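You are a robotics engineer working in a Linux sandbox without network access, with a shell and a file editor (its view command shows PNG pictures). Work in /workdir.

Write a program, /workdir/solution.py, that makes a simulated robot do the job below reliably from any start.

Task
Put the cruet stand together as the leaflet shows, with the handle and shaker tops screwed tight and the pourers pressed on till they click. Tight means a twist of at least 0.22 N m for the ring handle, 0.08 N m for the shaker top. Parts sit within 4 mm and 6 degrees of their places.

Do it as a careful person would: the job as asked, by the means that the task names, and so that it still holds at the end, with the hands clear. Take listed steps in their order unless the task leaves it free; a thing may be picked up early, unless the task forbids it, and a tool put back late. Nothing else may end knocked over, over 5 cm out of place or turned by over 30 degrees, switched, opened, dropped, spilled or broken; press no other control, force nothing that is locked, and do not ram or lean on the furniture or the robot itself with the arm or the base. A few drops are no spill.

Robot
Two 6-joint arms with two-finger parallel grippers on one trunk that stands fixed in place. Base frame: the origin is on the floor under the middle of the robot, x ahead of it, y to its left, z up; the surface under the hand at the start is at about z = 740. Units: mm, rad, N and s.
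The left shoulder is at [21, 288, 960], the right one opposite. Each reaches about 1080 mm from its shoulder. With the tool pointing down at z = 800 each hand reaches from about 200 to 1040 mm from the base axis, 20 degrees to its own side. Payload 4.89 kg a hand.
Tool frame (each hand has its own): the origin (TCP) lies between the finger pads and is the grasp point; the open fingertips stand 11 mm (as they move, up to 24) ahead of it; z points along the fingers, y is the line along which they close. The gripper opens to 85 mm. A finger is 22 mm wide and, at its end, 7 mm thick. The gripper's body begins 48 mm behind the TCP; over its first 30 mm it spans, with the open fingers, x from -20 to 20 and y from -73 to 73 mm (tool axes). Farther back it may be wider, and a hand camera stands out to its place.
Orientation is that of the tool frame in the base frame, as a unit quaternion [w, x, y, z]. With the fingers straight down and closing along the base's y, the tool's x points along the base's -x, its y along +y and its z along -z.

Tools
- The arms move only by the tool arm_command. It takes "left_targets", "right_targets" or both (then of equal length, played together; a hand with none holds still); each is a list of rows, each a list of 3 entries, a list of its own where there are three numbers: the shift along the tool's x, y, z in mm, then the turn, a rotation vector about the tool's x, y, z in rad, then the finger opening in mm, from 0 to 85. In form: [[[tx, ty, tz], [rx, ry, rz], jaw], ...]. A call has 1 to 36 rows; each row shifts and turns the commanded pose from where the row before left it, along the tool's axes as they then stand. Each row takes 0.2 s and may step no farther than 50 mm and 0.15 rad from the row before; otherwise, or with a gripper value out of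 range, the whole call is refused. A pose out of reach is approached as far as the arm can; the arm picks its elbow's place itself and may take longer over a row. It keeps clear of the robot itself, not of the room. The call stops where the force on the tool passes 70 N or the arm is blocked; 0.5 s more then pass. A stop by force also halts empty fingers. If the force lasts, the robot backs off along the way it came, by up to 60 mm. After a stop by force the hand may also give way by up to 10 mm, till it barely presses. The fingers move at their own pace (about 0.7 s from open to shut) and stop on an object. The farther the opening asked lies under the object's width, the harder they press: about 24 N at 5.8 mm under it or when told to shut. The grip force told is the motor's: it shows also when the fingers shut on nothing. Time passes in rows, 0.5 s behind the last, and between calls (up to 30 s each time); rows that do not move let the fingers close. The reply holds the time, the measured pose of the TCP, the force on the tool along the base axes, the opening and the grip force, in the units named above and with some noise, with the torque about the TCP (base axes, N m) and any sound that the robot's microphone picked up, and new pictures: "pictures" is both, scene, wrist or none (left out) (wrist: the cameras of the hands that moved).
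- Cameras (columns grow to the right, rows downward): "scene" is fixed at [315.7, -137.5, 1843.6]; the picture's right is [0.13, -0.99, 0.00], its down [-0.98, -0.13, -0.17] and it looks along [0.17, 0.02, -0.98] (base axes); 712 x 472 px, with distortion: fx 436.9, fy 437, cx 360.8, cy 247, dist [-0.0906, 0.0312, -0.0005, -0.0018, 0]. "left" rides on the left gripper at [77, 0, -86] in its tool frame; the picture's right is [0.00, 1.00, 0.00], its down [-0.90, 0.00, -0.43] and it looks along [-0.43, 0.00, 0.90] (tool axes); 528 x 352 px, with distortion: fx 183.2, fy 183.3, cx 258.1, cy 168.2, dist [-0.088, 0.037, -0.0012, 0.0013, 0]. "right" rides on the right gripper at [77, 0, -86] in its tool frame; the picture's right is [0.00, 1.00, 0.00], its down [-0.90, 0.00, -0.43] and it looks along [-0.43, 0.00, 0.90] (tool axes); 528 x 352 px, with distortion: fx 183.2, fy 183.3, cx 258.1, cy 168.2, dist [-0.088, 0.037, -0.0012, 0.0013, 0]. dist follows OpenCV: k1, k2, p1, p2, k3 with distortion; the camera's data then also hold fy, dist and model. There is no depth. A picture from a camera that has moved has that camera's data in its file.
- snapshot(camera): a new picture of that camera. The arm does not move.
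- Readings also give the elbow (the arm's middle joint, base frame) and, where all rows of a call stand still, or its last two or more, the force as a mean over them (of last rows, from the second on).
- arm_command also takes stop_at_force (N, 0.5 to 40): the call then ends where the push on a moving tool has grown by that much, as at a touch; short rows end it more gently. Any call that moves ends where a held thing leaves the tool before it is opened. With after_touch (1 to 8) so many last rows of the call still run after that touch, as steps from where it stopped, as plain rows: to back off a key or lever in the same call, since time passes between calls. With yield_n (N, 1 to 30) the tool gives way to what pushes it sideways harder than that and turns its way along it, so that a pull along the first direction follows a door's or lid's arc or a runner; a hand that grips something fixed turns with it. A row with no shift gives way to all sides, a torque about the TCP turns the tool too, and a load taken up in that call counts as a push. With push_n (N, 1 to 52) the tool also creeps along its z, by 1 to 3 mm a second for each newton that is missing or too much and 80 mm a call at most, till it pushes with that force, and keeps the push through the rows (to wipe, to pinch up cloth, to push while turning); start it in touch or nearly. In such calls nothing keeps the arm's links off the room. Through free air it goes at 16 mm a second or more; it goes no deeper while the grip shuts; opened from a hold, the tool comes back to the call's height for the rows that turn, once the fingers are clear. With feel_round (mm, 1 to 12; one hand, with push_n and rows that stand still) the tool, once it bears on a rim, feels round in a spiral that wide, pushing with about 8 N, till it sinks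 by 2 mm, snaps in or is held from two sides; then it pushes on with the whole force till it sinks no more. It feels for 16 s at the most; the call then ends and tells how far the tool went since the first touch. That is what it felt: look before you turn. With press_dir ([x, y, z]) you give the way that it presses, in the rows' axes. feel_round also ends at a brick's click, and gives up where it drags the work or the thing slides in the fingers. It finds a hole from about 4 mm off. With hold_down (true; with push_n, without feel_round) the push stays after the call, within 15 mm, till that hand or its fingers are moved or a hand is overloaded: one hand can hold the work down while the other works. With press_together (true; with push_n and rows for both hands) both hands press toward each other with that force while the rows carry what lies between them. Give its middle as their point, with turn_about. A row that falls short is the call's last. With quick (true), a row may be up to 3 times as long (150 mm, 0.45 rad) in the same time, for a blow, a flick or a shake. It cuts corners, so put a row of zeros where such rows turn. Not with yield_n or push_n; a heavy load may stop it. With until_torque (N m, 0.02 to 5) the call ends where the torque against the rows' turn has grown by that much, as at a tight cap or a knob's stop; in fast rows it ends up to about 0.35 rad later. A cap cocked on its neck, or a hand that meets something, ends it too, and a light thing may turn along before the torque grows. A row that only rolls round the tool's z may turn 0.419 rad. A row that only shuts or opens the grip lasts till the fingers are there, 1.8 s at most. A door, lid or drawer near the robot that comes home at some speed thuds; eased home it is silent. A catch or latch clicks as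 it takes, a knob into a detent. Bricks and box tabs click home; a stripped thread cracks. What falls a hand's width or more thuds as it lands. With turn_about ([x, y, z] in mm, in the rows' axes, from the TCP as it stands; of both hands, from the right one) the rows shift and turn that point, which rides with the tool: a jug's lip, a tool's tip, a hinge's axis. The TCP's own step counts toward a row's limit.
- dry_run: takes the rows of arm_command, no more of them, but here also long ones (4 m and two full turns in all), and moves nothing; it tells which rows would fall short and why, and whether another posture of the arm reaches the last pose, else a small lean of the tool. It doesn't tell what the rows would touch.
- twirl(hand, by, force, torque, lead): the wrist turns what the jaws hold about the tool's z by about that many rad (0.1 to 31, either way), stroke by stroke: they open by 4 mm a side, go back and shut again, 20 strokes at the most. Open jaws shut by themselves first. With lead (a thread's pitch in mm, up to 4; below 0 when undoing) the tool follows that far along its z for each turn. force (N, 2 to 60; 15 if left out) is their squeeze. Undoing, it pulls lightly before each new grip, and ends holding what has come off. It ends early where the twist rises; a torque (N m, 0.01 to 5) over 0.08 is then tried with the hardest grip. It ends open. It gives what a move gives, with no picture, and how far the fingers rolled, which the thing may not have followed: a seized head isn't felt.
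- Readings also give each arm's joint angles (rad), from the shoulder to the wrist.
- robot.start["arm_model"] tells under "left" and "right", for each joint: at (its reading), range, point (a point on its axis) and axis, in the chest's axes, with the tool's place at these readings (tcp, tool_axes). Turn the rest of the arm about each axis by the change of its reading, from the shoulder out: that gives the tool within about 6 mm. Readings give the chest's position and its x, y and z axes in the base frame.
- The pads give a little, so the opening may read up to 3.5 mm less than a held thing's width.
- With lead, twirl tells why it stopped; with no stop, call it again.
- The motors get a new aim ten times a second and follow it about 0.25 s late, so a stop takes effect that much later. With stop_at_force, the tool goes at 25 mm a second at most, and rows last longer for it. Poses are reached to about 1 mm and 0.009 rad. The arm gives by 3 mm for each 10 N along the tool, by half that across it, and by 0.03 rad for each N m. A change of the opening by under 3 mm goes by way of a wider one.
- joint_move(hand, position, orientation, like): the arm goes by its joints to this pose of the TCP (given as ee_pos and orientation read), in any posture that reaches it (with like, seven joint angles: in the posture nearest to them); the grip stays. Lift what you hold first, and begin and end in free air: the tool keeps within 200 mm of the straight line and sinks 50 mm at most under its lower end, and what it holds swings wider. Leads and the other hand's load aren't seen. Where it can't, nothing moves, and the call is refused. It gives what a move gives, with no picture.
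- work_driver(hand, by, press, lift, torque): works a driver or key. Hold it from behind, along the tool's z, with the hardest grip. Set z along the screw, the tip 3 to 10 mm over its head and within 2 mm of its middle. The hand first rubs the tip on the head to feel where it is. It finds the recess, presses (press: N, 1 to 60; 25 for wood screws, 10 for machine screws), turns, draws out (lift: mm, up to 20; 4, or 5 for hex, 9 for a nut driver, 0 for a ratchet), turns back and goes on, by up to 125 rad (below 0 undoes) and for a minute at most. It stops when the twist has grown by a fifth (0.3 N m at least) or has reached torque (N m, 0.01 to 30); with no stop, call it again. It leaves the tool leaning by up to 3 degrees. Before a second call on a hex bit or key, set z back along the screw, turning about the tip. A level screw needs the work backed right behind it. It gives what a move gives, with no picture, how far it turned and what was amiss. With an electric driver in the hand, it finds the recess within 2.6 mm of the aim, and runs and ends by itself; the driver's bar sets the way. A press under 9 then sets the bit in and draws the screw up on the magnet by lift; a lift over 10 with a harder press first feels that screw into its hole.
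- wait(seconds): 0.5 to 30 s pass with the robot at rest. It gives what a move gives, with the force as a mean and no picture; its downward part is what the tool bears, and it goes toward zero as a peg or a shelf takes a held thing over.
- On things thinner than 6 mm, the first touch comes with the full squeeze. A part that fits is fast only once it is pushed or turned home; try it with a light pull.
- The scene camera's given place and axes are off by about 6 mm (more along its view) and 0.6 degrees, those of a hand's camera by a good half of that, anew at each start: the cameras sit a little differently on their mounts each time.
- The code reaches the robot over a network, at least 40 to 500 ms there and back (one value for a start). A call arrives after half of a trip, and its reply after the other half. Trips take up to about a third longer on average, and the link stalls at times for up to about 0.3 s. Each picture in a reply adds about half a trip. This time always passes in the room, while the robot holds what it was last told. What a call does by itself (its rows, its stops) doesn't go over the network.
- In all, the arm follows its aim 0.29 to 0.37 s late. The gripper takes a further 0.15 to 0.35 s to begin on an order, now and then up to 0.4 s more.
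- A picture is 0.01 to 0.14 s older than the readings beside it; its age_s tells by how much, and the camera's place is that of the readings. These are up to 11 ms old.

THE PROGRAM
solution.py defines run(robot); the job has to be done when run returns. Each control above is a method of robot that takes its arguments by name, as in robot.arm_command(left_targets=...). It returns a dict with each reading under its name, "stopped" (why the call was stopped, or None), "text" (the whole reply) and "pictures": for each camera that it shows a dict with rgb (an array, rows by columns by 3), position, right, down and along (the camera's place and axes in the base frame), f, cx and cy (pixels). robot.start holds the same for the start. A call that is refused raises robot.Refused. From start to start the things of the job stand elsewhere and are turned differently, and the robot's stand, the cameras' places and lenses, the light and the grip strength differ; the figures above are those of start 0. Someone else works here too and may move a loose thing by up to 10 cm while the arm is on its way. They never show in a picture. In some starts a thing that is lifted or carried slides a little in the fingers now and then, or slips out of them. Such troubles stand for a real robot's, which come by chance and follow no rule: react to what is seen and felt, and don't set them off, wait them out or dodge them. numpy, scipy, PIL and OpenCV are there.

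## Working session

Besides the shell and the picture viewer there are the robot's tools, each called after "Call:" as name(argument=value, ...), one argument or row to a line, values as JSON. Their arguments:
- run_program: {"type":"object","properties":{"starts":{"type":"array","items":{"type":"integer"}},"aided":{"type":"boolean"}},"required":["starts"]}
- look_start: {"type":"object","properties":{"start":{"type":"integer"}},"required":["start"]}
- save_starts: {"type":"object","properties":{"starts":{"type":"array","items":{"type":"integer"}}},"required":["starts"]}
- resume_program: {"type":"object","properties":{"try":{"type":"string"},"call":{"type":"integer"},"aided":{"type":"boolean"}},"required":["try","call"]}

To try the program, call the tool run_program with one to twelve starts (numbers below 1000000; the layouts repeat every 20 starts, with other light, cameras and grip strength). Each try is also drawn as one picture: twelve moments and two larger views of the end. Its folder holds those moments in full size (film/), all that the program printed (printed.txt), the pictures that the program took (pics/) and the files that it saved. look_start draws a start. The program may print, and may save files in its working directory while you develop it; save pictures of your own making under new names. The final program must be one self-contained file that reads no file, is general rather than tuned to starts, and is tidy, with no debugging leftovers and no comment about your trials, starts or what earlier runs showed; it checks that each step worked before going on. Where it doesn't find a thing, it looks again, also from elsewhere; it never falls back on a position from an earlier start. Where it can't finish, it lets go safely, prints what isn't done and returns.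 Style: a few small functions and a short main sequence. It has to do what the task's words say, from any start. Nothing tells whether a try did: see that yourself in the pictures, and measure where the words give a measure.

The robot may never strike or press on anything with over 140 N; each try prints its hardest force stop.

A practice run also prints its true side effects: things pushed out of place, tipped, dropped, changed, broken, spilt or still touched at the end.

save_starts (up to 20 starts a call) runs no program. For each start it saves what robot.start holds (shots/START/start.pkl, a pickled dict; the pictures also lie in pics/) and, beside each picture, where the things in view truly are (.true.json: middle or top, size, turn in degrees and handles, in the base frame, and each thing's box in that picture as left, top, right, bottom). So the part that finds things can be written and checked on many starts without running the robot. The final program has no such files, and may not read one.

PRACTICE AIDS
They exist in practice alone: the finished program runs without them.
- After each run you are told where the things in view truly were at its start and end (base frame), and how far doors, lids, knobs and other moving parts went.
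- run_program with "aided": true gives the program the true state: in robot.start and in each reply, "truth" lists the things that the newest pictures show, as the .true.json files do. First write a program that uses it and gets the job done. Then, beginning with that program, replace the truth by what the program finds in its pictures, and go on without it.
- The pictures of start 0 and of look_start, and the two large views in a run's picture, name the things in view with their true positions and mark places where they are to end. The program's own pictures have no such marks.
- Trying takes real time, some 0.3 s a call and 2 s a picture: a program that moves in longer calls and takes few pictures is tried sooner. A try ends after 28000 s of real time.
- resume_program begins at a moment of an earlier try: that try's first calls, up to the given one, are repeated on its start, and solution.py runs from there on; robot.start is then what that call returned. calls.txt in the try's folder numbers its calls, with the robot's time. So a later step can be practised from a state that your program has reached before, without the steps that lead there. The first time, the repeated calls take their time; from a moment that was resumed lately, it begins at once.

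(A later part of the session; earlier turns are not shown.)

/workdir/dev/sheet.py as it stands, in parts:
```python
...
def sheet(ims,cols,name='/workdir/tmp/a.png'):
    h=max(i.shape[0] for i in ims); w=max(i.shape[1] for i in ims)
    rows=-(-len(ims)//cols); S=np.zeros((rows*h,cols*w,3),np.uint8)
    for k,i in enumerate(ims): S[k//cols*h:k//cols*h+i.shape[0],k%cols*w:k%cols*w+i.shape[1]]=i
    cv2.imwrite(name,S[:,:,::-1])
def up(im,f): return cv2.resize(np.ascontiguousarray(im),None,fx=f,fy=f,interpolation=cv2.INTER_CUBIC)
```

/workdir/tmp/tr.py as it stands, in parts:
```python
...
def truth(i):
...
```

```bash
cd /workdir; ls; ls src dev tmp runs; wc -l src/*.py dev/*.py; cat src/10_head.py src/20_shapes.py
```

```text
dev
pics
runs
shots
solution.py
src
start0
tmp
dev:
cal0.py
ex1.py
ex2.py
ex3.py
ex4.py
exlib.py
geo.py
rec.py
sheet.py
tools.py

runs:
002_start0
003_start0
004_start0
004_start14
004_start18
004_start2
004_start3
004_start9
005_start0

src:
10_head.py
20_shapes.py
30_views.py
40_calib.py

tmp:
a.png
b.png
g0.png
g1.png
g2.png
g3.png
g4.png
k.py
k2.py
t1.py
t2.py
t3.py
tr.py
   79 src/10_head.py
  209 src/20_shapes.py
  121 src/30_views.py
   80 src/40_calib.py
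   50 dev/cal0.py
   24 dev/ex1.py
   37 dev/ex2.py
   10 dev/ex3.py
   25 dev/ex4.py
   42 dev/exlib.py
   26 dev/geo.py
   20 dev/rec.py
    9 dev/sheet.py
   35 dev/tools.py
  767 total
"""Puts the cruet stand together as its leaflet shows.

The hand cameras are calibrated on the leaflet, the parts are found by fitting their outlines to several
pictures, and each part is then picked, checked in the hand, lowered by feel, fastened and checked in its place.
Lengths are in mm, angles in rad, forces in N; a pose is a 4 x 4 matrix.
"""
from dataclasses import dataclass
from functools import lru_cache
from itertools import combinations, product

import cv2
import numpy as np
from scipy.optimize import least_squares
from scipy.spatial.transform import Rotation

TABLE = 740.0
MAT = 9.0
X, Y, Z = np.eye(3)
DEG = np.pi / 180


class Trouble(Exception):
    """A step did not go as planned."""


# ---------------------------------------------------------------------------------------------- poses

def turn(vector):
    return Rotation.from_rotvec(vector).as_matrix()


def turn_vector(axes):
    return Rotation.from_matrix(axes).as_rotvec()


def pose(place=(0, 0, 0), axes=np.eye(3)):
    T = np.eye(4)
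    T[:3, :3], T[:3, 3] = axes, place
    return T


def spin(angle):
    return pose(axes=turn(Z * angle))


def shifted(T, by):
    return pose(T[:3, 3] + by, T[:3, :3])


def apply(T, points):
    return points @ T[:3, :3].T + T[:3, 3]


def inverse(T):
    return pose(-T[:3, 3] @ T[:3, :3], T[:3, :3].T)


def length(v):
    return np.sqrt(np.einsum("...i,...i", v, v))


def unit(v):
    return v / np.maximum(length(v), 1e-9)[..., None]


def wrap(angle):
    return (angle + np.pi) % (2 * np.pi) - np.pi


def swing(a, b):
    """The turn vector of the least turn that takes direction a to direction b."""
    across = np.cross(a, b)
    return unit(across) * np.arctan2(length(across), a @ b)


def lean_of(T):
    return length(swing(Z, T[:3, 2]))


# --------------------------------------------------------------------------------------------- shapes

class Lathe:
    """A solid of revolution, given by its section as (radius, height) corners, counter-clockwise."""
    CELL = 0.25

    def __init__(self, section, place=(0, 0, 0), axes=np.eye(3)):
        self.T = pose(place, axes)
        a = np.array(section, float)
        side = np.roll(a, -1, 0) - a
        normal = unit(side[:, ::-1] * [1, -1])
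        real = a[:, 0] + a[:, 0] + side[:, 0] > 0
        self.low, self.high = np.array([0, a[:, 1].min() - 8]), a.max(0) + 8
        cells = np.stack(np.meshgrid(*map(np.arange, self.low, self.high + 1, [self.CELL] * 2), indexing="ij"), -1)
        to = cells[:, :, None] - a[real]
        along = np.clip((to * side[real]).sum(-1) / length(side[real]) ** 2, 0, 1)
        inside = cv2.fillPoly(np.zeros(cells.shape[:2], np.uint8),
                              [np.int32((a - self.low)[:, ::-1] / self.CELL)], 1)
        self.field = length(to - along[..., None] * side[real]).min(-1) * (1 - 2.0 * inside)
        self.flanks = np.array([[*(a[i] + side[i] * (k + 0.5) / n), *normal[i]] for i in np.flatnonzero(real)
                                for n in [int(length(side[i]) / 3) + 1] for k in range(n) if abs(normal[i, 0]) > 0.05])
        corners = []
        for (r, z), before, after in zip(a, np.roll(normal, 1, 0), normal):
            t = np.linspace(0, 2 * np.pi, max(14, int(r * 1.8)), endpoint=False) + z
            out = np.c_[np.cos(t), np.sin(t), 0 * t]
            if r > 0:
                corners.append([out * r + Z * z, np.cross(Z, out)] + [out * n[0] + Z * n[1] for n in (before, after)])
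        self.corners = [np.concatenate(c) for c in zip(*corners)]

    def distance(self, points):
        flat = np.stack([np.hypot(points[..., 0], points[..., 1]), points[..., 2]], -1)
        near = np.clip(flat, self.low, self.high)
        cell = np.rint((near - self.low) / self.CELL).astype(int)
        beyond = length(flat - near)
        return np.hypot(self.field[cell[..., 0], cell[..., 1]] - 8 * (beyond > 0), beyond + 8) * (beyond > 0) \
            + self.field[cell[..., 0], cell[..., 1]] * (beyond == 0)

    def grazing(self, eye):
        """Points where the eye's rays graze the flanks, and the normals there."""
        r, z, nr, nz = self.flanks.T
        cosine = (r - nz * (eye[2] - z) / nr) / max(np.hypot(*eye[:2]), 1e-6)
        r, z, nr, nz, cosine = (np.tile(v[abs(cosine) < 0.98], 2) for v in (r, z, nr, nz, cosine))
        t = np.arctan2(eye[1], eye[0]) + np.arccos(cosine) * np.repeat([1, -1], len(r) // 2)
        return np.c_[r * np.cos(t), r * np.sin(t), z], np.c_[nr * np.cos(t), nr * np.sin(t), nz]


class Slab:
    """A plate with rounded corners, about the middle of its underside."""

    def __init__(self, size, rounding=0.5, place=(0, 0, 0), axes=np.eye(3)):
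        self.T = pose(place, axes)
        self.core, self.rounding, self.height = np.array(size[:2]) / 2 - rounding, rounding, size[2]
        rim, out = [], []
        for quarter in range(4):
            t = (quarter + np.linspace(0, 1, int(rounding / 2) + 2)) * np.pi / 2
            a, b = (self.core * np.sign([np.cos(u), np.sin(u)]) for u in t.mean() + [0, np.pi / 2])
            n = int(length(b - a) / 4) + 2
            normals = np.c_[np.cos(t), np.sin(t)][list(range(1, len(t) - 1)) + [-1] * n]
            rim += list(np.vstack([np.tile(a, (len(t) - 2, 1)), np.linspace(a, b, n)]) + rounding * normals)
            out += list(normals)
        rim, out = np.pad(rim, ((0, 0), (0, 1))), np.pad(out, ((0, 0), (0, 1)))
        up = np.tile(Z, (len(rim), 1))
        self.corners = [np.vstack(pair) for pair in
                        ((rim, rim + Z * self.height), [np.cross(Z, out)] * 2, (-up, out), (out, up))]

    def distance(self, points):
        q = abs(points[..., :2]) - self.core
        side = length(np.maximum(q, 0)) + np.minimum(np.maximum(q[..., 0], q[..., 1]), 0) - self.rounding
        face = abs(points[..., 2] - self.height / 2) - self.height / 2
        return np.hypot(np.maximum(side, 0), np.maximum(face, 0)) + np.minimum(np.maximum(side, face), 0)

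    def grazing(self, eye):
        return np.zeros((0, 3)), np.zeros((0, 3))


class Shape:
    """A union of solids."""

    def __init__(self, *solids):
        self.solids = solids
        self.points = np.vstack([apply(s.T, s.corners[0]) for s in solids])
        self.middle = (self.points.min(0) + self.points.max(0)) / 2
        self.reach = length(self.points - self.middle).max()
        self.height = self.points[:, 2].max()

    def distance(self, points):
        return np.min([s.distance(apply(inverse(s.T), points)) for s in self.solids], 0)

    def edges(self, eye):
        """Points on the edges that face the eye, and the outward direction across each edge as it is seen."""
        points, normals = [], []
        for solid in self.solids:
            local = apply(inverse(solid.T), eye)
            p, tangent, before, after = solid.corners
            facing = np.array([((local - p) * n).sum(1) > 0 for n in (before, after)])
            sharp = (before * after).sum(1) < 0.7
            convex = (np.cross(before, after) * tangent).sum(1) < 0
            keep = np.where(facing[0] == facing[1], facing[0] & sharp, convex)
            across = unit(np.cross(tangent, local - p))
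            across *= np.where((across * (before + after)).sum(1) < 0, -1, 1)[:, None]
            graze, normal = solid.grazing(local)
            points.append(apply(solid.T, np.vstack([p[keep], graze])))
            normals.append(np.vstack([across[keep], normal]) @ solid.T[:3, :3].T)
        return np.vstack(points), np.vstack(normals)


def tube(inner, outer, low, high, x=0.0, y=0.0):
    return Lathe([(inner, low), (outer, low), (outer, high), (inner, high)], (x, y, 0))


def torus(radius, thickness, place, axes=np.eye(3)):
    t = np.arange(10) * np.pi / 5
    return Lathe(np.c_[radius + thickness * np.cos(t), thickness * np.sin(t)], place, axes)


def cup(inner, outer, height):
    return Lathe([(0, 0), (outer, 0), (outer, height), (inner, height), (inner, 4), (0, 4)])


def post(x, y, thick, thin, height):
    return Lathe([(0, DECK), (thick, DECK), (thick, SHELF), (thin, SHELF), (thin, height), (0, height)], (x, y, 0))


# The stand, in the frame of its base: x along it, y toward the back, z up from the table.
DECK, SHELF = 18.0, 46.5
BAR_Y, BACK_Y, POT_Y, SHAKER_Y = -3.3, 24.3, -29.8, -26.0
POST_X, CRUET_X, SHAKER_X = 94.0, 52.0, 66.0

BASE = Shape(Slab((206, 126, DECK), 18), post(0, BACK_Y, 6.5, 3, 153),
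             *[post(s * POST_X, BAR_Y, 5, 2.5, 57.5) for s in (-1, 1)],
             *[torus(29, 1.3, (s * CRUET_X, BACK_Y, DECK + 1.2)) for s in (-1, 1)])
GALLERY = Shape(Slab((176, 4, 8), place=(0, BAR_Y, 0)), Slab((4, 19, 8), place=(0, BAR_Y + 11, 0)),
                tube(4.2, 8.5, 0, 10, 0, BACK_Y), tube(22.2, 25, 0, 8, 0, POT_Y),
                *[tube(*size, s * x, y) for s in (-1, 1) for size, x, y in (
                    ((3.7, 7, 0, 10), POST_X, BAR_Y), ((24.2, 27, 0, 8), CRUET_X, BACK_Y),
                    ((18.2, 21, 0, 8), SHAKER_X, SHAKER_Y))])
COASTER = Shape(tube(0, 26.5, 0, 9))
STEM = Shape(tube(3.7, 9, 0, 85))
HANDLE = Shape(Lathe([(0, 0), (12, 0), (12, 11), (10, 15), (6, 18), (0, 19)]),
               torus(18.7, 3.3, (0, 0, 34), turn(X * np.pi / 2)))
POT = Shape(cup(17.5, 21, 54))
LINER = Shape(cup(13.5, 16.5, 64))
LID = Shape(Lathe([(0, 0), (21, 0), (21, 12), (14, 15), (5, 16.5), (7, 24.5), (4, 28), (0, 28)]))
SHAKER = Shape(Lathe([(0, 0), (17, 0), (17, 62), (14.2, 62), (14.2, 70), (11, 70), (11, 4), (0, 4)]))
TOP = Shape(Lathe([(0, 0), (17.5, 0), (17.5, 11), (13, 13.3), (7, 14.6), (0, 15)]))
CRUET = Shape(Lathe([(0, 0), (23, 0), (23, 60), (22.3, 65), (20.5, 70), (18, 75), (14.8, 80), (12, 85), (12, 90),
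                     (9, 90), (9, 102), (6.5, 102), (6.5, 80), (0, 80)]))
POURER = Shape(Lathe([(0, 0), (13.5, 0), (13.5, 14), (4, 17), (2.5, 40), (0, 40)]))


@dataclass(eq=False)
class Thing:
    """Something in the room, with its pose once that is known."""
    name: str
    shape: Shape
    colour: str = None
    T: np.ndarray = None

    @property
    def middle(self):
        return apply(self.T, self.shape.middle)

    def distance(self, points):
        return self.shape.distance(apply(inverse(self.T), points))


def clearance(things, points, limit=60.0):
    """How far each point is from the things, up to a limit."""
    free = np.full(points.shape[:-1], limit)
    for thing in things:
        near = length(points - thing.middle) < thing.shape.reach + limit
        if near.any():
            free[near] = np.minimum(free[near], thing.distance(points[near]))
    return free


# ---------------------------------------------------------------------------------- the hand and the arm

DOWN = np.diag([-1.0, 1.0, -1.0])


def tip_reach(opening):
    """How far the fingertips stand ahead of the tool's origin."""
    return np.interp(opening, [0, 18, 30, 44, 60, 85], [24.2, 24, 23.5, 22, 19, 11])


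def beads(a, b, radius, widths=(0,)):
    """Rows of balls (x, y, z, radius) from a to b, side by side along x."""
    n = int(length(np.subtract(b, a)) / radius / 1.2) + 2
    return [[*(p + X * x), radius] for p in np.linspace(a, b, n) for x in widths]


@lru_cache(None)
def hand_balls(opening):
    """The gripper as balls in the tool frame, and the same for its camera."""
    y, tip = opening / 2, tip_reach(opening)
    knee = (0, np.interp(opening, [0, 85], [55, 63]), np.interp(opening, [0, 85], [-64, -87]))
    finger = np.array(
        beads((0, y + 3.5, tip - 3), (0, y + 3.5, tip - 36), 3.6, (-8, -2.7, 2.7, 8))
        + beads((0, y + 8, tip - 14), (0, y + 10, tip - 38), 4.5, (-3.5, 3.5))
        + beads((0, y + 7.5, tip - 45), (0, 13, -77), 6.5, (-13, 0, 13))
        + beads((0, y + 12, tip - 45), (0, y + 24, tip - 51), 7, (-7, 7))
        + beads((0, y + 24, tip - 51), knee, 7, (-7, 7)) + beads(knee, (0, 31, -83), 8, (-6, 6)))
    palm = (beads((0, -14, -56), (0, 14, -56), 8, (-13, 0, 13)) + beads((0, -20, -72), (0, 20, -72), 15, (-9, 9))
            + beads((0, 0, -104), (0, 0, -250), 39))
    camera = beads((83, 0, -99), (83, 0, -99), 23)[:1] + beads((75, 0, -106), (40, 0, -128), 10)
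    return np.vstack([finger, finger * [1, -1, 1, 1], palm]), np.array(camera)
```

```bash
cd /workdir; cat src/30_views.py src/40_calib.py
```

```text
# ------------------------------------------------------------------------------------------- pictures

def read(image, pixels):
    """The image's values at pixels of any shape."""
    flat = np.float32(pixels.reshape(-1, 2))
    rows = np.resize(flat, (len(flat) // 256 + 1, 256, 2))
    values = cv2.remap(image, rows, None, cv2.INTER_LINEAR, borderMode=cv2.BORDER_REPLICATE)
    return values.reshape(-1, *image.shape[2:])[:len(flat)].reshape(pixels.shape[:-1] + image.shape[2:])


class View:
    """A picture from a hand camera, with the pose of the tool at that time."""

    def __init__(self, picture, tool, opening, mount):
        self.picture, self.tool, self.opening = picture, tool, opening
        self.rgb, self.warp = picture["rgb"], np.array(picture["dist"], float)
        self.lens = np.array([[picture["f"], 0, picture["cx"]], [0, picture["fy"], picture["cy"]], [0, 0, 1]])
        self.lab = cv2.GaussianBlur(cv2.cvtColor(np.float32(self.rgb / 255), cv2.COLOR_RGB2Lab), (0, 0), 0.6)
        self.T = tool @ mount
        self.eye = self.T[:3, 3]
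        self.open = self.mask(opening)

    def remounted(self, mount, tool=None):
        return View(self.picture, self.tool if tool is None else tool, self.opening, mount)

    def project(self, points):
        p = (points - self.eye) @ self.T[:3, :3]
        x, y = (np.clip(p[..., i] / np.maximum(p[..., 2], 1e-3), -2.5, 2.5) for i in (0, 1))
        k1, k2, p1, p2 = self.warp[:4]
        r = x * x + y * y
        grow = 1 + r * (k1 + k2 * r)
        flat = np.stack([x * grow + 2 * p1 * x * y + p2 * (r + 2 * x * x),
                         y * grow + 2 * p2 * x * y + p1 * (r + 2 * y * y)], -1)
        return flat * self.lens.diagonal()[:2] + self.lens[:2, 2]

    def rays(self, pixels):
        """Directions in the camera's own axes."""
        flat = cv2.undistortPointsIter(np.float64(pixels).reshape(-1, 1, 2), self.lens, self.warp, None, None,
                                       (cv2.TERM_CRITERIA_COUNT, 12, 0))[:, 0]
        return unit(np.c_[flat, np.ones(len(flat))])

    def mask(self, opening):
        """One where the picture shows the room, zero on the gripper and along the border."""
        mask = np.pad(np.ones(np.subtract(self.rgb.shape[:2], 6), np.uint8), 3)
        balls = hand_balls(round(opening))[0]
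        for middle, radius in zip(apply(self.tool, balls[:, :3]), balls[:, 3]):
            ray = unit(middle - self.eye)
            if ray @ self.T[:3, 2] > 0.2:
                side = unit(np.cross(ray, self.T[:3, 0]))
                t = np.arange(12)[:, None] * np.pi / 6
                rim = middle + (radius * 1.1 + 1) * (side * np.cos(t) + np.cross(ray, side) * np.sin(t))
                cv2.fillConvexPoly(mask, cv2.convexHull(np.int32(np.rint(self.project(rim)))), 0)
        return mask

    def shows(self, points):
        return read(self.open, self.project(points)) > 0

    def pixel_size(self, points):
        return length(points - self.eye) / self.lens[0, 0]


SIGHT = np.r_[1.5:20:1.5, 20:60:2.5, 60:150:4]


def seen_edges(shape, T, view, others=()):
    """The edges of a shape that a view shows, not counting those hidden by itself or by other things."""
    eye = apply(inverse(T), view.eye)
    points, across = shape.edges(eye)
    lines = (points + 0.4 * across)[:, None] + unit(eye - points)[:, None] * SIGHT[SIGHT < 2 * shape.reach, None]
    free = shape.distance(lines).min(1) > -0.15
    points, across = apply(T, points[free]), across[free] @ T[:3, :3].T
    free = view.shows(points)
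    points, across = points[free], across[free]
    lines = points[:, None] + unit(view.eye - points)[:, None] * SIGHT[:, None]
    free = clearance(others, lines, 1.0).min(1) > -0.15
    return points[free], across[free]


def contrast(view, points, across, offsets):
    """How strongly the colour changes across edges, from 0 to 1, at offsets given in pixels."""
    step = across * view.pixel_size(points)[:, None]
    middle = view.project(points)
    pixels = middle[:, None] + (view.project(points + step) - middle)[:, None] * offsets[:, None]
    half = (view.project(points + step * 0.6) - middle)[:, None]
    a, b = read(view.lab, pixels - half), read(view.lab, pixels + half)
    change = length((a - b) * [1, 1.3, 1.3]) / (0.02 * (a[..., 0] + b[..., 0]) + 2)
    return change / (1 + change)


def motion_rows(points, across, middle):
    """How far each edge moves across itself for a small shift and turn about the middle."""
    return np.c_[across, np.cross(points - middle, across)]


def fit(shape, T, views, others=(), slack=(5, 5, 5, 0.1, 0.1, 0.1), reaches=(3, 2, 1.3, 1), axes=np.eye(3)):
    """Moves a pose till the shape's edges lie on those in the views; slack is how freely, along and about axes."""
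    free = np.kron(np.eye(2), axes) * slack
    offsets, moved = np.arange(-7, 7.1, 0.5), np.zeros(6)
    for reach in reaches:
        middle, rows, strength = apply(T, shape.middle), [], []
        for view in views:
            points, across = seen_edges(shape, T, view, others)
            rows.append(motion_rows(points, across, middle) @ free / view.pixel_size(points)[:, None])
            strength.append(contrast(view, points, across, offsets))
        rows, strength = np.vstack(rows), np.vstack(strength)
        left, centre, right = strength[:, :-2], strength[:, 1:-1], strength[:, 2:]
        peak = (centre >= left) & (centre > right)
        where = offsets[1:-1] + peak * 0.25 * (left - right) / np.minimum(left - 2 * centre + right, -1e-6)
        step = np.zeros(6)
        for _ in range(6):
            belief = peak * centre ** 2 * np.exp(-0.5 * ((where - (rows @ step)[:, None]) / reach) ** 2)
            weight = belief.sum(1) / (belief.sum(1) + 0.1)
            aim = (belief * where).sum(1) / (belief.sum(1) + 1e-9)
            pull = rows.T * weight * 0.3 / reach ** 2
            step = np.linalg.solve(pull @ rows + np.eye(6), pull @ aim - moved)
        moved += step
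        change = free @ step
        T = pose(middle + change[:3], turn(change[3:])) @ pose(-middle) @ T
    return T


# ---------------------------------------------------------------------------- calibrating, and the room

def match_features(views):
    """For every feature that two views share: the views' numbers and the rays in the cameras' axes."""
    sift, found, pairs = cv2.SIFT_create(contrastThreshold=0.015, enable_precise_upscale=True), [], []
    for view in views:
        grey = cv2.cvtColor(view.rgb, cv2.COLOR_RGB2GRAY)
        keys = [k for k in sift.detect(grey, cv2.erode(view.open, np.ones((15, 15)))) if k.size < 7]
        if len(keys) > 5:
            keys, looks = sift.compute(grey, keys)
            found.append((views.index(view), view.rays([k.pt for k in keys]), looks))
    for (a, rays_a, looks_a), (b, rays_b, looks_b) in combinations(found, 2):
        for best, second in cv2.BFMatcher().knnMatch(looks_a, looks_b, k=2):
            if best.distance < 0.72 * second.distance:
                pairs.append((a, b, rays_a[best.queryIdx], rays_b[best.trainIdx]))
    if len(pairs) < 100:
        raise Trouble("the pictures show too little to calibrate a camera")
    return [np.array(column) for column in zip(*pairs)]


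PADS = Shape(*[Slab((22, 37.5, 7), 1, (0, y, -7.75), turn(X * np.pi / 2)) for y in (49.5, -42.5)])


def find_pads(views, mount):
    """Where the point between the open finger pads lies in the camera's frame."""
    views = [view.remounted(mount, np.eye(4)) for view in views]
    for view in views:
        view.open[:] = 0
        view.open[:int(view.project(np.array([11, 46, -20]))[1])] = 1
    T = fit(PADS, np.eye(4), views, slack=(5, 5, 5, 0, 0, 0), reaches=(3, 2, 1.3, 1, 0.7, 0.7))
    return apply(inverse(mount), T[:3, 3])


def calibrate(views, told):
    """The camera mount with which the rays of shared features meet, and the points where they meet."""
    a, b, ray_a, ray_b = match_features(views)
    tools = np.array([view.tool for view in views])
    share = (np.bincount(a * len(views) + b)[a * len(views) + b] / 25 + 1) ** -0.5

    def mount(x):
        return told @ pose(x[:3], turn(x[3:] * DEG))

    def crossings(x):
        T = tools @ mount(x)
        u, v = (np.einsum("nij,nj->ni", T[k, :3, :3], ray) for k, ray in ((a, ray_a), (b, ray_b)))
        gap, normal = T[b, :3, 3] - T[a, :3, 3], np.cross(u, v)
        miss = (gap * normal).sum(1) / np.hypot(length(np.cross(gap, u)), length(np.cross(gap, v)))
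        depth = (np.cross(gap, v) * normal).sum(1) / length(normal) ** 2
        return miss * views[0].lens[0, 0], T[a, :3, 3] + u * depth[:, None], length(normal)

    def errors(x, scale, pads):
        anchor = [] if pads is None else (apply(mount(x), pads) - PAD_BIAS) / 0.08
        return np.r_[np.arctan(crossings(x)[0] / scale) * share * scale / 0.2, x / np.repeat([4, 0.3], 3), anchor]

    x = np.zeros(6)
    for scale in (2, 0.7, 0.3):
        pads = find_pads(views, mount(x)) if scale < 0.5 and USE_PADS else None
        x = least_squares(errors, x, args=(scale, pads)).x
    miss, points, angle = crossings(x)
    return mount(x), points[(abs(miss) < 0.6) & (angle > 0.15)]


def find_leaflet(points):
    """The leaflet is the steep plane on which most features lie; its stand is taken as part of it."""
    points = points[(points[:, 2] > TABLE + 25) & (points[:, 2] < TABLE + 300)]
    trios = points[np.random.default_rng(0).integers(len(points), size=(400, 3))]
    normals = unit(np.cross(trios[:, 1] - trios[:, 0], trios[:, 2] - trios[:, 0]))
    on = abs(points @ normals.T - (trios[:, 0] * normals).sum(1)) < 4
    points = points[on[:, np.argmax(on.sum(0) * (abs(normals[:, 2]) < 0.8) * length(normals))]]
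    normal = np.linalg.svd(points - points.mean(0), full_matrices=False)[2][2]
    normal *= -np.sign(normal[0])
    along = unit(np.cross(Z, normal))
    up = np.cross(normal, along)
    low, high = np.percentile(points @ along, [0.5, 99.5])
    foot = points.mean(0) + along * ((low + high) / 2 - points.mean(0) @ along)
    foot += up * (TABLE - foot[2]) / up[2]
    shape = Shape(Slab((high - low + 60, 320, 120), 1, (0, 145, -118)))
    return Thing("leaflet", shape, T=pose(foot, np.c_[along, up, normal]))
```

```bash
cd /workdir; cat dev/exlib.py dev/rec.py dev/tools.py dev/ex3.py tmp/tr.py; cat tmp/t3.py
```

```text
import numpy as np, pickle, time, cv2
from scipy.spatial.transform import Rotation as Rot
np.set_printoptions(precision=2, suppress=True, linewidth=200)
def rot(axis, deg): return Rot.from_euler(axis, deg, degrees=True).as_matrix()
DOWN=np.diag([-1.,1,-1])
def down(yaw=0,pitch=0): return rot('z',yaw)@rot('y',-pitch)@DOWN
CAM=np.array([77.,0,-86]); ALONG=np.array([-0.4305,0,0.9026])
LOG=[]
class Arm:
    def __init__(s,robot,side,state):
        s.robot,s.side,s.st=robot,side,state; s.jaw=85.
    def r(s,k): return s.st['r'][s.side+'_'+k]
    @property
    def p(s): return np.array(s.r('ee_pos'),float)
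    @property
    def R(s):
        q=s.r('orientation'); return Rot.from_quat([q[1],q[2],q[3],q[0]]).as_matrix()
    def call(s,rows,**kw):
        r=s.robot.arm_command(**{s.side+'_targets':rows},**kw); s.st['r']=r
        if r['pictures']: LOG.append(r)
        if r['stopped']: print('  stopped:',r['stopped'])
        return r
    def move(s,p=None,R=None,jaw=None,step=45,**kw):
        p0,R0=s.p,s.R
        p=p0 if p is None else np.array(p,float); R=R0 if R is None else R
        if jaw is not None: s.jaw=float(jaw)
        w=Rot.from_matrix(R0.T@R).as_rotvec()
        n=max(1,int(np.ceil(max(np.linalg.norm(p-p0)/step,np.linalg.norm(w)/0.14))))
        rows=[[list((R0@Rot.from_rotvec(w*i/n).as_matrix()).T@(p-p0)/n),list(w/n),s.jaw] for i in range(n)]
        while len(rows)>36:
            s.call(rows[:36]); rows=rows[36:]
        r=s.call(rows,**kw)
        return r
    def look(s,target,dist,yaw,pitch,**kw):
        R=down(yaw,pitch); p=np.array(target)-R@ALONG*dist-R@CAM
        r=s.move(p,R,pictures='wrist',**kw)
        print(len(LOG)-1,'look',np.array(target),'want',p,'got',s.p,'rot err',Rot.from_matrix(R.T@s.R).as_rotvec()*57.3,'t',r['time'])
        return r
def setup(robot):
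    st={'r':robot.start}; LOG.append(robot.start)
    return Arm(robot,'left',st),Arm(robot,'right',st)
def save(): pickle.dump(LOG,open('log.pkl','wb'))


# ---- development only: record every reply
import pickle as _pk, time as _tm, traceback as _tb
class _Rec:
    def __init__(s, robot):
        s._r = robot; s.start = robot.start; s.Refused = robot.Refused; s.log = [('start', {}, robot.start)]
    def __getattr__(s, name):
        f = getattr(s._r, name)
        def g(**kw):
            r = f(**kw); s.log.append((name, kw, r)); return r
        return g
_run = run
def run(robot):
    rec = _Rec(robot); t0 = _tm.time(); globals()['REC'] = rec
    try:
        _run(rec)
    finally:
        _pk.dump(rec.log, open('log.pkl', 'wb')); _pk.dump(globals().get('DUMP'), open('dump.pkl', 'wb'))
        print('real %.0f s, cpu %.0f s, %d calls' % (_tm.time() - t0, _tm.process_time(), len(rec.log)))
import sys, glob, pickle, json, time, os
sys.path.insert(0,'/workdir/dev'); sys.path.insert(0,'/workdir/tmp')
from sheet import sheet, up
from tr import truth
for _f in sorted(glob.glob('/workdir/src/*.py')): exec(compile(open(_f).read(),_f,'exec'))
np.set_printoptions(precision=2, suppress=True, linewidth=200)
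def loadlog(run):
    L=pickle.load(open(glob.glob(f'/workdir/runs/{run}/log.pkl')[0],'rb'))
    return [x[2] if isinstance(x,tuple) else x for x in L]
def toolpose(r,s):
    q=r[s+'_orientation']; return pose(r[s+'_ee_pos'],Rotation.from_quat([*q[1:],q[0]]).as_matrix())
_a=np.arctan2(.4305,.9026)
NOM=pose([77,0,-86],np.array([[0,1,0],[-np.cos(_a),0,-np.sin(_a)],[-np.sin(_a),0,np.cos(_a)]]).T)
def logviews(run,mounts=None):
    V=[]
    for i,r in enumerate(loadlog(run)):
        if 'left_orientation' in r: last=r
        for s in ('left','right'):
            if s in r.get('pictures',{}):
                v=View(r['pictures'][s],toolpose(last,s),last[s+'_opening'],NOM if mounts is None else mounts[s]); v.side=s; v.i=i; V.append(v)
    return V
X0={'left':[-1.299,3.571,1.893,-0.13,0.075,0.073],'right':[0.039,3.841,-4.305,0.095,0.002,-0.165]}
M0={s:NOM@pose(x[:3],turn(np.array(x[3:])*DEG)) for s,x in X0.items()}
def overlay(v,shape,T,others=(),size=300,pad=1.25,more=(),gamma=.75):
    c=apply(T,shape.middle); uv=v.project(c); r=max(12,shape.reach*pad/v.pixel_size(c)*1.1); f=size/2/r
    A=np.array([[f,0,size/2-f*uv[0]],[0,f,size/2-f*uv[1]]])
    im=cv2.warpAffine(np.ascontiguousarray(v.rgb),A,(size,size),flags=cv2.INTER_CUBIC); im=(255*(im/255.)**gamma).astype(np.uint8)
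    for k,(sh,t) in enumerate([(shape,T),*more]):
        P,_=seen_edges(sh,t,v,others)
        for p in v.project(P)*f+A[:,2]: cv2.circle(im,(int(p[0]*16),int(p[1]*16)),14,[(255,0,255),(0,255,255)][k>0],-1,cv2.LINE_AA,4)
    return im
SH={'marble cruet base':BASE,'ring gallery':GALLERY,'wooden stem':STEM,'cork coaster':COASTER,'green oil cruet':CRUET,'red vinegar cruet':CRUET,'white salt shaker':SHAKER,'black pepper shaker':SHAKER,'yellow mustard pot':POT,'blue pot liner':LINER,'yellow pot lid':LID,'ring handle':HANDLE,'green pourer':POURER,'red pourer':POURER,'shaker top':TOP}
def truepose(t):
    sh=SH[t['name']]; R=turn(Z*t['yaw']*DEG)
    return pose(np.array(t['centre'])-R@sh.middle,R)
SURVEY=[(460,400,0,-10),(460,130,0,-10),(620,130,20,-10),(620,400,0,-10),(780,400,40,5),(780,200,0,5),(740,130,70,20),(740,20,-40,10),(720,60,0,40)]
def run(robot):
    L,A=setup(robot)
    for H,s in ((L,1),(A,-1)): H.move([420,400*s,1080],down())
    for H,s in ((L,1),(A,-1)):
        for x,d,yaw,pitch in SURVEY:
            want=np.array([x,60+s*d,965]); H.move(want,down(-s*yaw,pitch),pictures='wrist')
            if np.linalg.norm(H.p-want)>6: print('short',want,H.p)
        H.move([420,400*s,1080],down())
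    robot.snapshot(camera='scene')
import json
def truth(i):
    out=[];seen=[]
    for c in ['scene','left','right']:
        for t in json.load(open(f'/workdir/shots/{i}/pics/000_{c}.true.json'))['things']:
            k=(t['name'],tuple(t['centre']))
            if k in seen: continue
            seen.append(k); out.append(t)
    return out
exec(open('/workdir/dev/tools.py').read())
S={}; PAD_BIAS=np.zeros(3)
D=[(n,s,[v for v in logviews(f'004_start{n}') if v.side==s]) for n in (0,2,3,9,14,18) for s in ('left','right')]
D=[(n,s,vs,match_features(vs)) for n,s,vs in D]
for USE_PADS in (False,True):
    S=[]
    for n,s,vs,mf in D:
        match_features=lambda v:mf
        M,p=calibrate(vs,NOM); vs=[v.remounted(M) for v in vs]
        pads=apply(M,find_pads(vs,M)); p2=apply(M,find_pads(vs[:4],M))
        E=[]
        for t in truth(n):
            if t['tilt'] or t['name'] in ('ring gallery',): continue
            sh=SH[t['name']]; T=truepose(t); c=apply(T,sh.middle)
            v2=sorted([v for v in vs if v.shows(c[None])[0] and length(v.eye-c)<400],key=lambda v:length(v.eye-c))[:4]
            if len(v2)>2: G=fit(sh,T,v2); E.append([*(apply(G,sh.middle)-t['centre'])[:2],G[2,3]-t['foot_top_z'][0]])
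        print(n,s,M[:3,3],'pads',pads,p2-pads,'obj',np.median(E,0),len(E))
        S.append([*pads,*np.median(E,0)])
    print(np.mean(S,0),np.std(S,0)); PAD_BIAS=np.mean(S,0)[:3]
```

```bash
cd /workdir; ls start0/pics pics shots/0 shots/0/pics runs/002_start0 runs/002_start0/pics | head -120; python3 -c "
import sys; sys.path.insert(0,'tmp')
from tr import truth
for t in truth(0): print(t)
"
```

```text
pics:

runs/002_start0:
calls.txt
film
film.png
log.pkl
pics
printed.txt
solution.py

runs/002_start0/pics:
000_left.json
000_left.png
000_right.json
000_right.png
000_scene.json
000_scene.png
003_left.json
003_left.png
004_left.json
004_left.png
006_left.json
006_left.png
007_left.json
007_left.png
008_left.json
008_left.png
009_left.json
009_left.png
012_left.json
012_left.png
014_left.json
014_left.png
017_left.json
017_left.png
021_left.json
021_left.png
022_left.json
022_left.png
024_left.json
024_left.png
025_left.json
025_left.png

shots/0:
pics
start.pkl

shots/0/pics:
000_left.json
000_left.png
000_left.true.json
000_right.json
000_right.png
000_right.true.json
000_scene.json
000_scene.png
000_scene.true.json

start0/pics:
000_left.json
000_left.png
000_right.json
000_right.png
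000_scene.json
000_scene.png
{'name': 'marble cruet base', 'centre': [609.0, -6.0, 816.0], 'size': [206.0, 126.0, 153.0], 'yaw': -90.0, 'tilt': 0, 'foot_top_z': [740.0, 893.0], 'box': [287, 173, 370, 229]}
{'name': 'ring gallery', 'centre': [603.0, 288.0, 754.0], 'size': [202.0, 107.0, 10.0], 'yaw': 177.0, 'tilt': 0, 'foot_top_z': [749.0, 759.0], 'box': [195, 174, 241, 227]}
{'name': 'wooden stem', 'centre': [771.0, 168.0, 791.0], 'size': [18.0, 18.0, 85.0], 'yaw': -90.0, 'tilt': 0, 'foot_top_z': [749.0, 834.0], 'box': [263, 118, 277, 140]}
{'name': 'cork coaster', 'centre': [483.0, 10.0, 744.0], 'size': [53.0, 53.0, 9.0], 'yaw': 8.0, 'tilt': 0, 'foot_top_z': [740.0, 749.0], 'box': [305, 237, 326, 259]}
{'name': 'green oil cruet', 'centre': [891.0, -266.0, 791.0], 'size': [46.0, 46.0, 102.0], 'yaw': -26.0, 'tilt': 0, 'foot_top_z': [740.0, 842.0], 'box': [429, 94, 450, 124]}
{'name': 'cork coaster', 'centre': [492.0, 157.0, 744.0], 'size': [53.0, 53.0, 9.0], 'yaw': 7.0, 'tilt': 0, 'foot_top_z': [740.0, 749.0], 'box': [249, 227, 271, 248]}
{'name': 'red vinegar cruet', 'centre': [577.0, -169.0, 800.0], 'size': [46.0, 46.0, 102.0], 'yaw': -162.0, 'tilt': 0, 'foot_top_z': [749.0, 851.0], 'box': [380, 206, 400, 229]}
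{'name': 'white salt shaker', 'centre': [848.0, -380.0, 775.0], 'size': [34.0, 34.0, 70.0], 'yaw': -67.0, 'tilt': 0, 'foot_top_z': [740.0, 810.0], 'box': [470, 119, 490, 141]}
{'name': 'black pepper shaker', 'centre': [748.0, -89.0, 757.0], 'size': [34.0, 34.0, 70.0], 'yaw': -179.0, 'tilt': 90, 'foot_top_z': [737.0, 777.0], 'box': [353, 146, 380, 162]}
{'name': 'yellow mustard pot', 'centre': [430.0, -390.0, 767.0], 'size': [42.0, 42.0, 54.0], 'yaw': -39.0, 'tilt': 0, 'foot_top_z': [740.0, 794.0], 'box': [460, 278, 482, 296]}
{'name': 'blue pot liner', 'centre': [473.0, -143.0, 772.0], 'size': [33.0, 33.0, 64.0], 'yaw': -89.0, 'tilt': 0, 'foot_top_z': [740.0, 804.0], 'box': [368, 249, 381, 266]}
{'name': 'yellow pot lid', 'centre': [679.0, -156.0, 763.0], 'size': [42.0, 42.0, 28.0], 'yaw': -118.0, 'tilt': 0, 'foot_top_z': [749.0, 777.0], 'box': [380, 174, 397, 191]}
{'name': 'ring handle', 'centre': [780.0, -23.0, 768.0], 'size': [44.0, 24.0, 56.0], 'yaw': 148.0, 'tilt': 0, 'foot_top_z': [740.0, 796.0], 'box': [338, 130, 348, 146]}
{'name': 'green pourer', 'centre': [710.0, -76.0, 760.0], 'size': [27.0, 27.0, 40.0], 'yaw': -115.0, 'tilt': 0, 'foot_top_z': [740.0, 780.0], 'box': [355, 162, 365, 174]}
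{'name': 'red pourer', 'centre': [566.0, -408.0, 760.0], 'size': [27.0, 27.0, 40.0], 'yaw': 43.0, 'tilt': 0, 'foot_top_z': [740.0, 780.0], 'box': [474, 233, 486, 243]}
{'name': 'shaker top', 'centre': [531.0, -249.0, 756.0], 'size': [35.0, 35.0, 15.0], 'yaw': -18.0, 'tilt': 0, 'foot_top_z': [749.0, 764.0], 'box': [411, 234, 425, 249]}
```

View /workdir/start0/pics/000_scene.png

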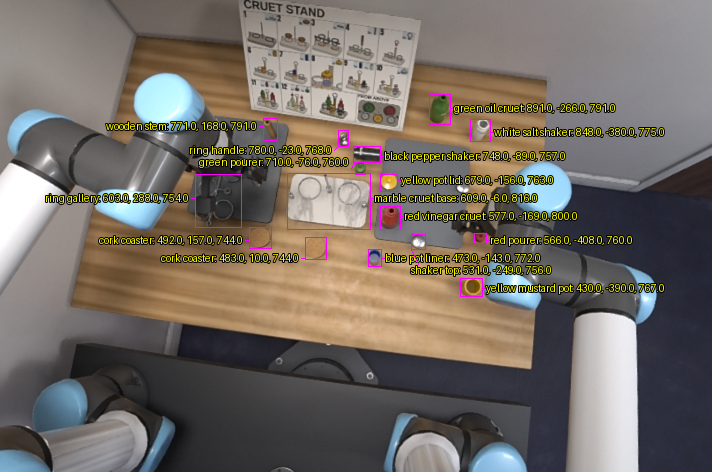

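```bash
cd /workdir; cat dev/sheet.py; cat dev/ex1.py dev/ex2.py; ls runs/003_start0/pics | grep png
```

```text
import pickle, cv2, numpy as np, sys, glob
def load(run):
    return pickle.load(open(glob.glob(f'/workdir/runs/{run}*/**/log.pkl',recursive=True)[0],'rb'))
def sheet(ims,cols,name='/workdir/tmp/a.png'):
    h=max(i.shape[0] for i in ims); w=max(i.shape[1] for i in ims)
    rows=-(-len(ims)//cols); S=np.zeros((rows*h,cols*w,3),np.uint8)
    for k,i in enumerate(ims): S[k//cols*h:k//cols*h+i.shape[0],k%cols*w:k%cols*w+i.shape[1]]=i
    cv2.imwrite(name,S[:,:,::-1])
def up(im,f): return cv2.resize(np.ascontiguousarray(im),None,fx=f,fy=f,interpolation=cv2.INTER_CUBIC)
def run(robot):
    L,Rr=setup(robot)
    t0=time.time()
    try:
        Rr.move([450,-450,1100])
        L.move([600,100,1100])
        # leaflet
        for y in (170,50,-60):
            L.look([930,y,930],190,0,30)
            L.look([870,y,820],190,0,20)
        print(L.st['r']['text'])
        L.move([609,0,1050],down())
        for yaw in (0,60,-60):
            L.look([609,-6,780],260,yaw,0)
            L.move(L.p+[0,0,60])
        L.move([603,288,1000],down())
        L.look([603,288,754],170,0,-20)
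        L.look([603,288,754],170,90,-20)
        L.look([603,288,754],170,90,10)
        L.look([603,288,754],170,0,10)
        for i in range(3):
            r=L.call([[[0,0,0],[0,0,0],85]]); print(L.p,r['time'])
    finally:
        save(); print('real',time.time()-t0)
def run(robot):
    L,A=setup(robot)
    t0=time.time()
    def visit(H,name,P,views,top=1020):
        print(name)
        for dist,yaw,pitch in views:
            R=down(yaw,pitch); p=np.array(P)-R@ALONG*dist-R@CAM
            H.move([*H.p[:2],top]); H.move([*p[:2],top],R)
            H.look(P,dist,yaw,pitch)
        H.move([*H.p[:2],top]); H.move(None,down())
    try:
        A.move([450,-450,1100])
        visit(L,'coaster',[492,157,745],[(130,0,0),(150,0,35)])
        visit(L,'stem',[771,168,795],[(170,0,45),(200,0,0)])
        visit(L,'gal',[603,288,754],[(150,-90,0),(150,0,30),(160,-90,30)])
        visit(L,'base',[609,-6,800],[(240,0,45),(230,-90,45),(250,-90,-20)])
        visit(L,'post',[609,88,775],[(140,-90,35)])
        visit(L,'rodtop',[640,-6,880],[(150,0,50)])
        visit(L,'handle',[780,-23,775],[(150,-90,30),(150,0,-20),(160,-122,40)])
        L.move([450,450,1100])
        visit(A,'pot',[430,-390,770],[(150,0,40),(150,0,-20),(150,90,20)])
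        visit(A,'liner',[473,-143,775],[(160,0,40),(160,0,-20)])
        visit(A,'rpour',[566,-408,765],[(140,0,35),(140,0,-20),(140,90,35)])
        visit(A,'top',[531,-249,757],[(135,0,35),(135,0,-20)])
        visit(A,'red',[577,-169,810],[(190,90,50),(190,90,-15)])
        visit(A,'lid',[679,-156,765],[(140,90,35),(140,90,-15)])
        visit(A,'salt',[848,-380,780],[(160,0,42),(160,0,-15)])
        visit(A,'green',[891,-266,800],[(190,0,45),(190,0,-15)])
        visit(A,'pepper',[748,-89,757],[(150,0,-10),(150,90,25)])
        visit(A,'base',[609,-6,780],[(260,0,0),(260,90,0),(260,-60,0)])
        # small moves
        for d in ([1,0,0],[0,1,0],[0,0,1],[0,0,0],[-3,0,0],[0.3,0,0],[0,0,0],[20,0,0],[-20,0,0],[20,0,0],[-20,0,0]):
            p=A.p;R=A.R; A.call([[d,[0,0,0],85]]); print(d,R.T@(A.p-p),Rot.from_matrix(R.T@A.R).as_rotvec()*57.3)
        for i in range(4):
            A.move([600,-200,1000],down()); print(A.p,A.r('orientation'))
    finally:
        save(); print('real',time.time()-t0)
000_left.png
000_right.png
000_scene.png
004_left.png
008_left.png
015_left.png
018_left.png
025_left.png
029_left.png
033_left.png
039_left.png
043_left.png
047_left.png
053_left.png
060_left.png
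066_left.png
070_left.png
074_left.png
083_right.png
086_right.png
090_right.png
097_right.png
100_right.png
106_right.png
110_right.png
114_right.png
120_right.png
123_right.png
129_right.png
133_right.png
139_right.png
142_right.png
148_right.png
151_right.png
157_right.png
160_right.png
166_right.png
169_right.png
175_right.png
178_right.png
182_right.png
```

```bash
cd /workdir; cat > tmp/v1.py <<'E'
import cv2,numpy as np,sys
sys.path.insert(0,'dev')
from sheet import *
def im(n,run='003_start0'):
    i=cv2.imread(f'runs/{run}/pics/{n}.png')[:,:,::-1]
    return i
ims=[]
for n in ['066_left','070_left','083_right','097_right','106_right','120_right','129_right','139_right','148_right','157_right','169_right','015_left']:
    i=im(n); ims.append(up(i[168-75:168+75,258-70:258+70],2))
sheet(ims,4)
E
python3 tmp/v1.py
```

```text
(no output)
```

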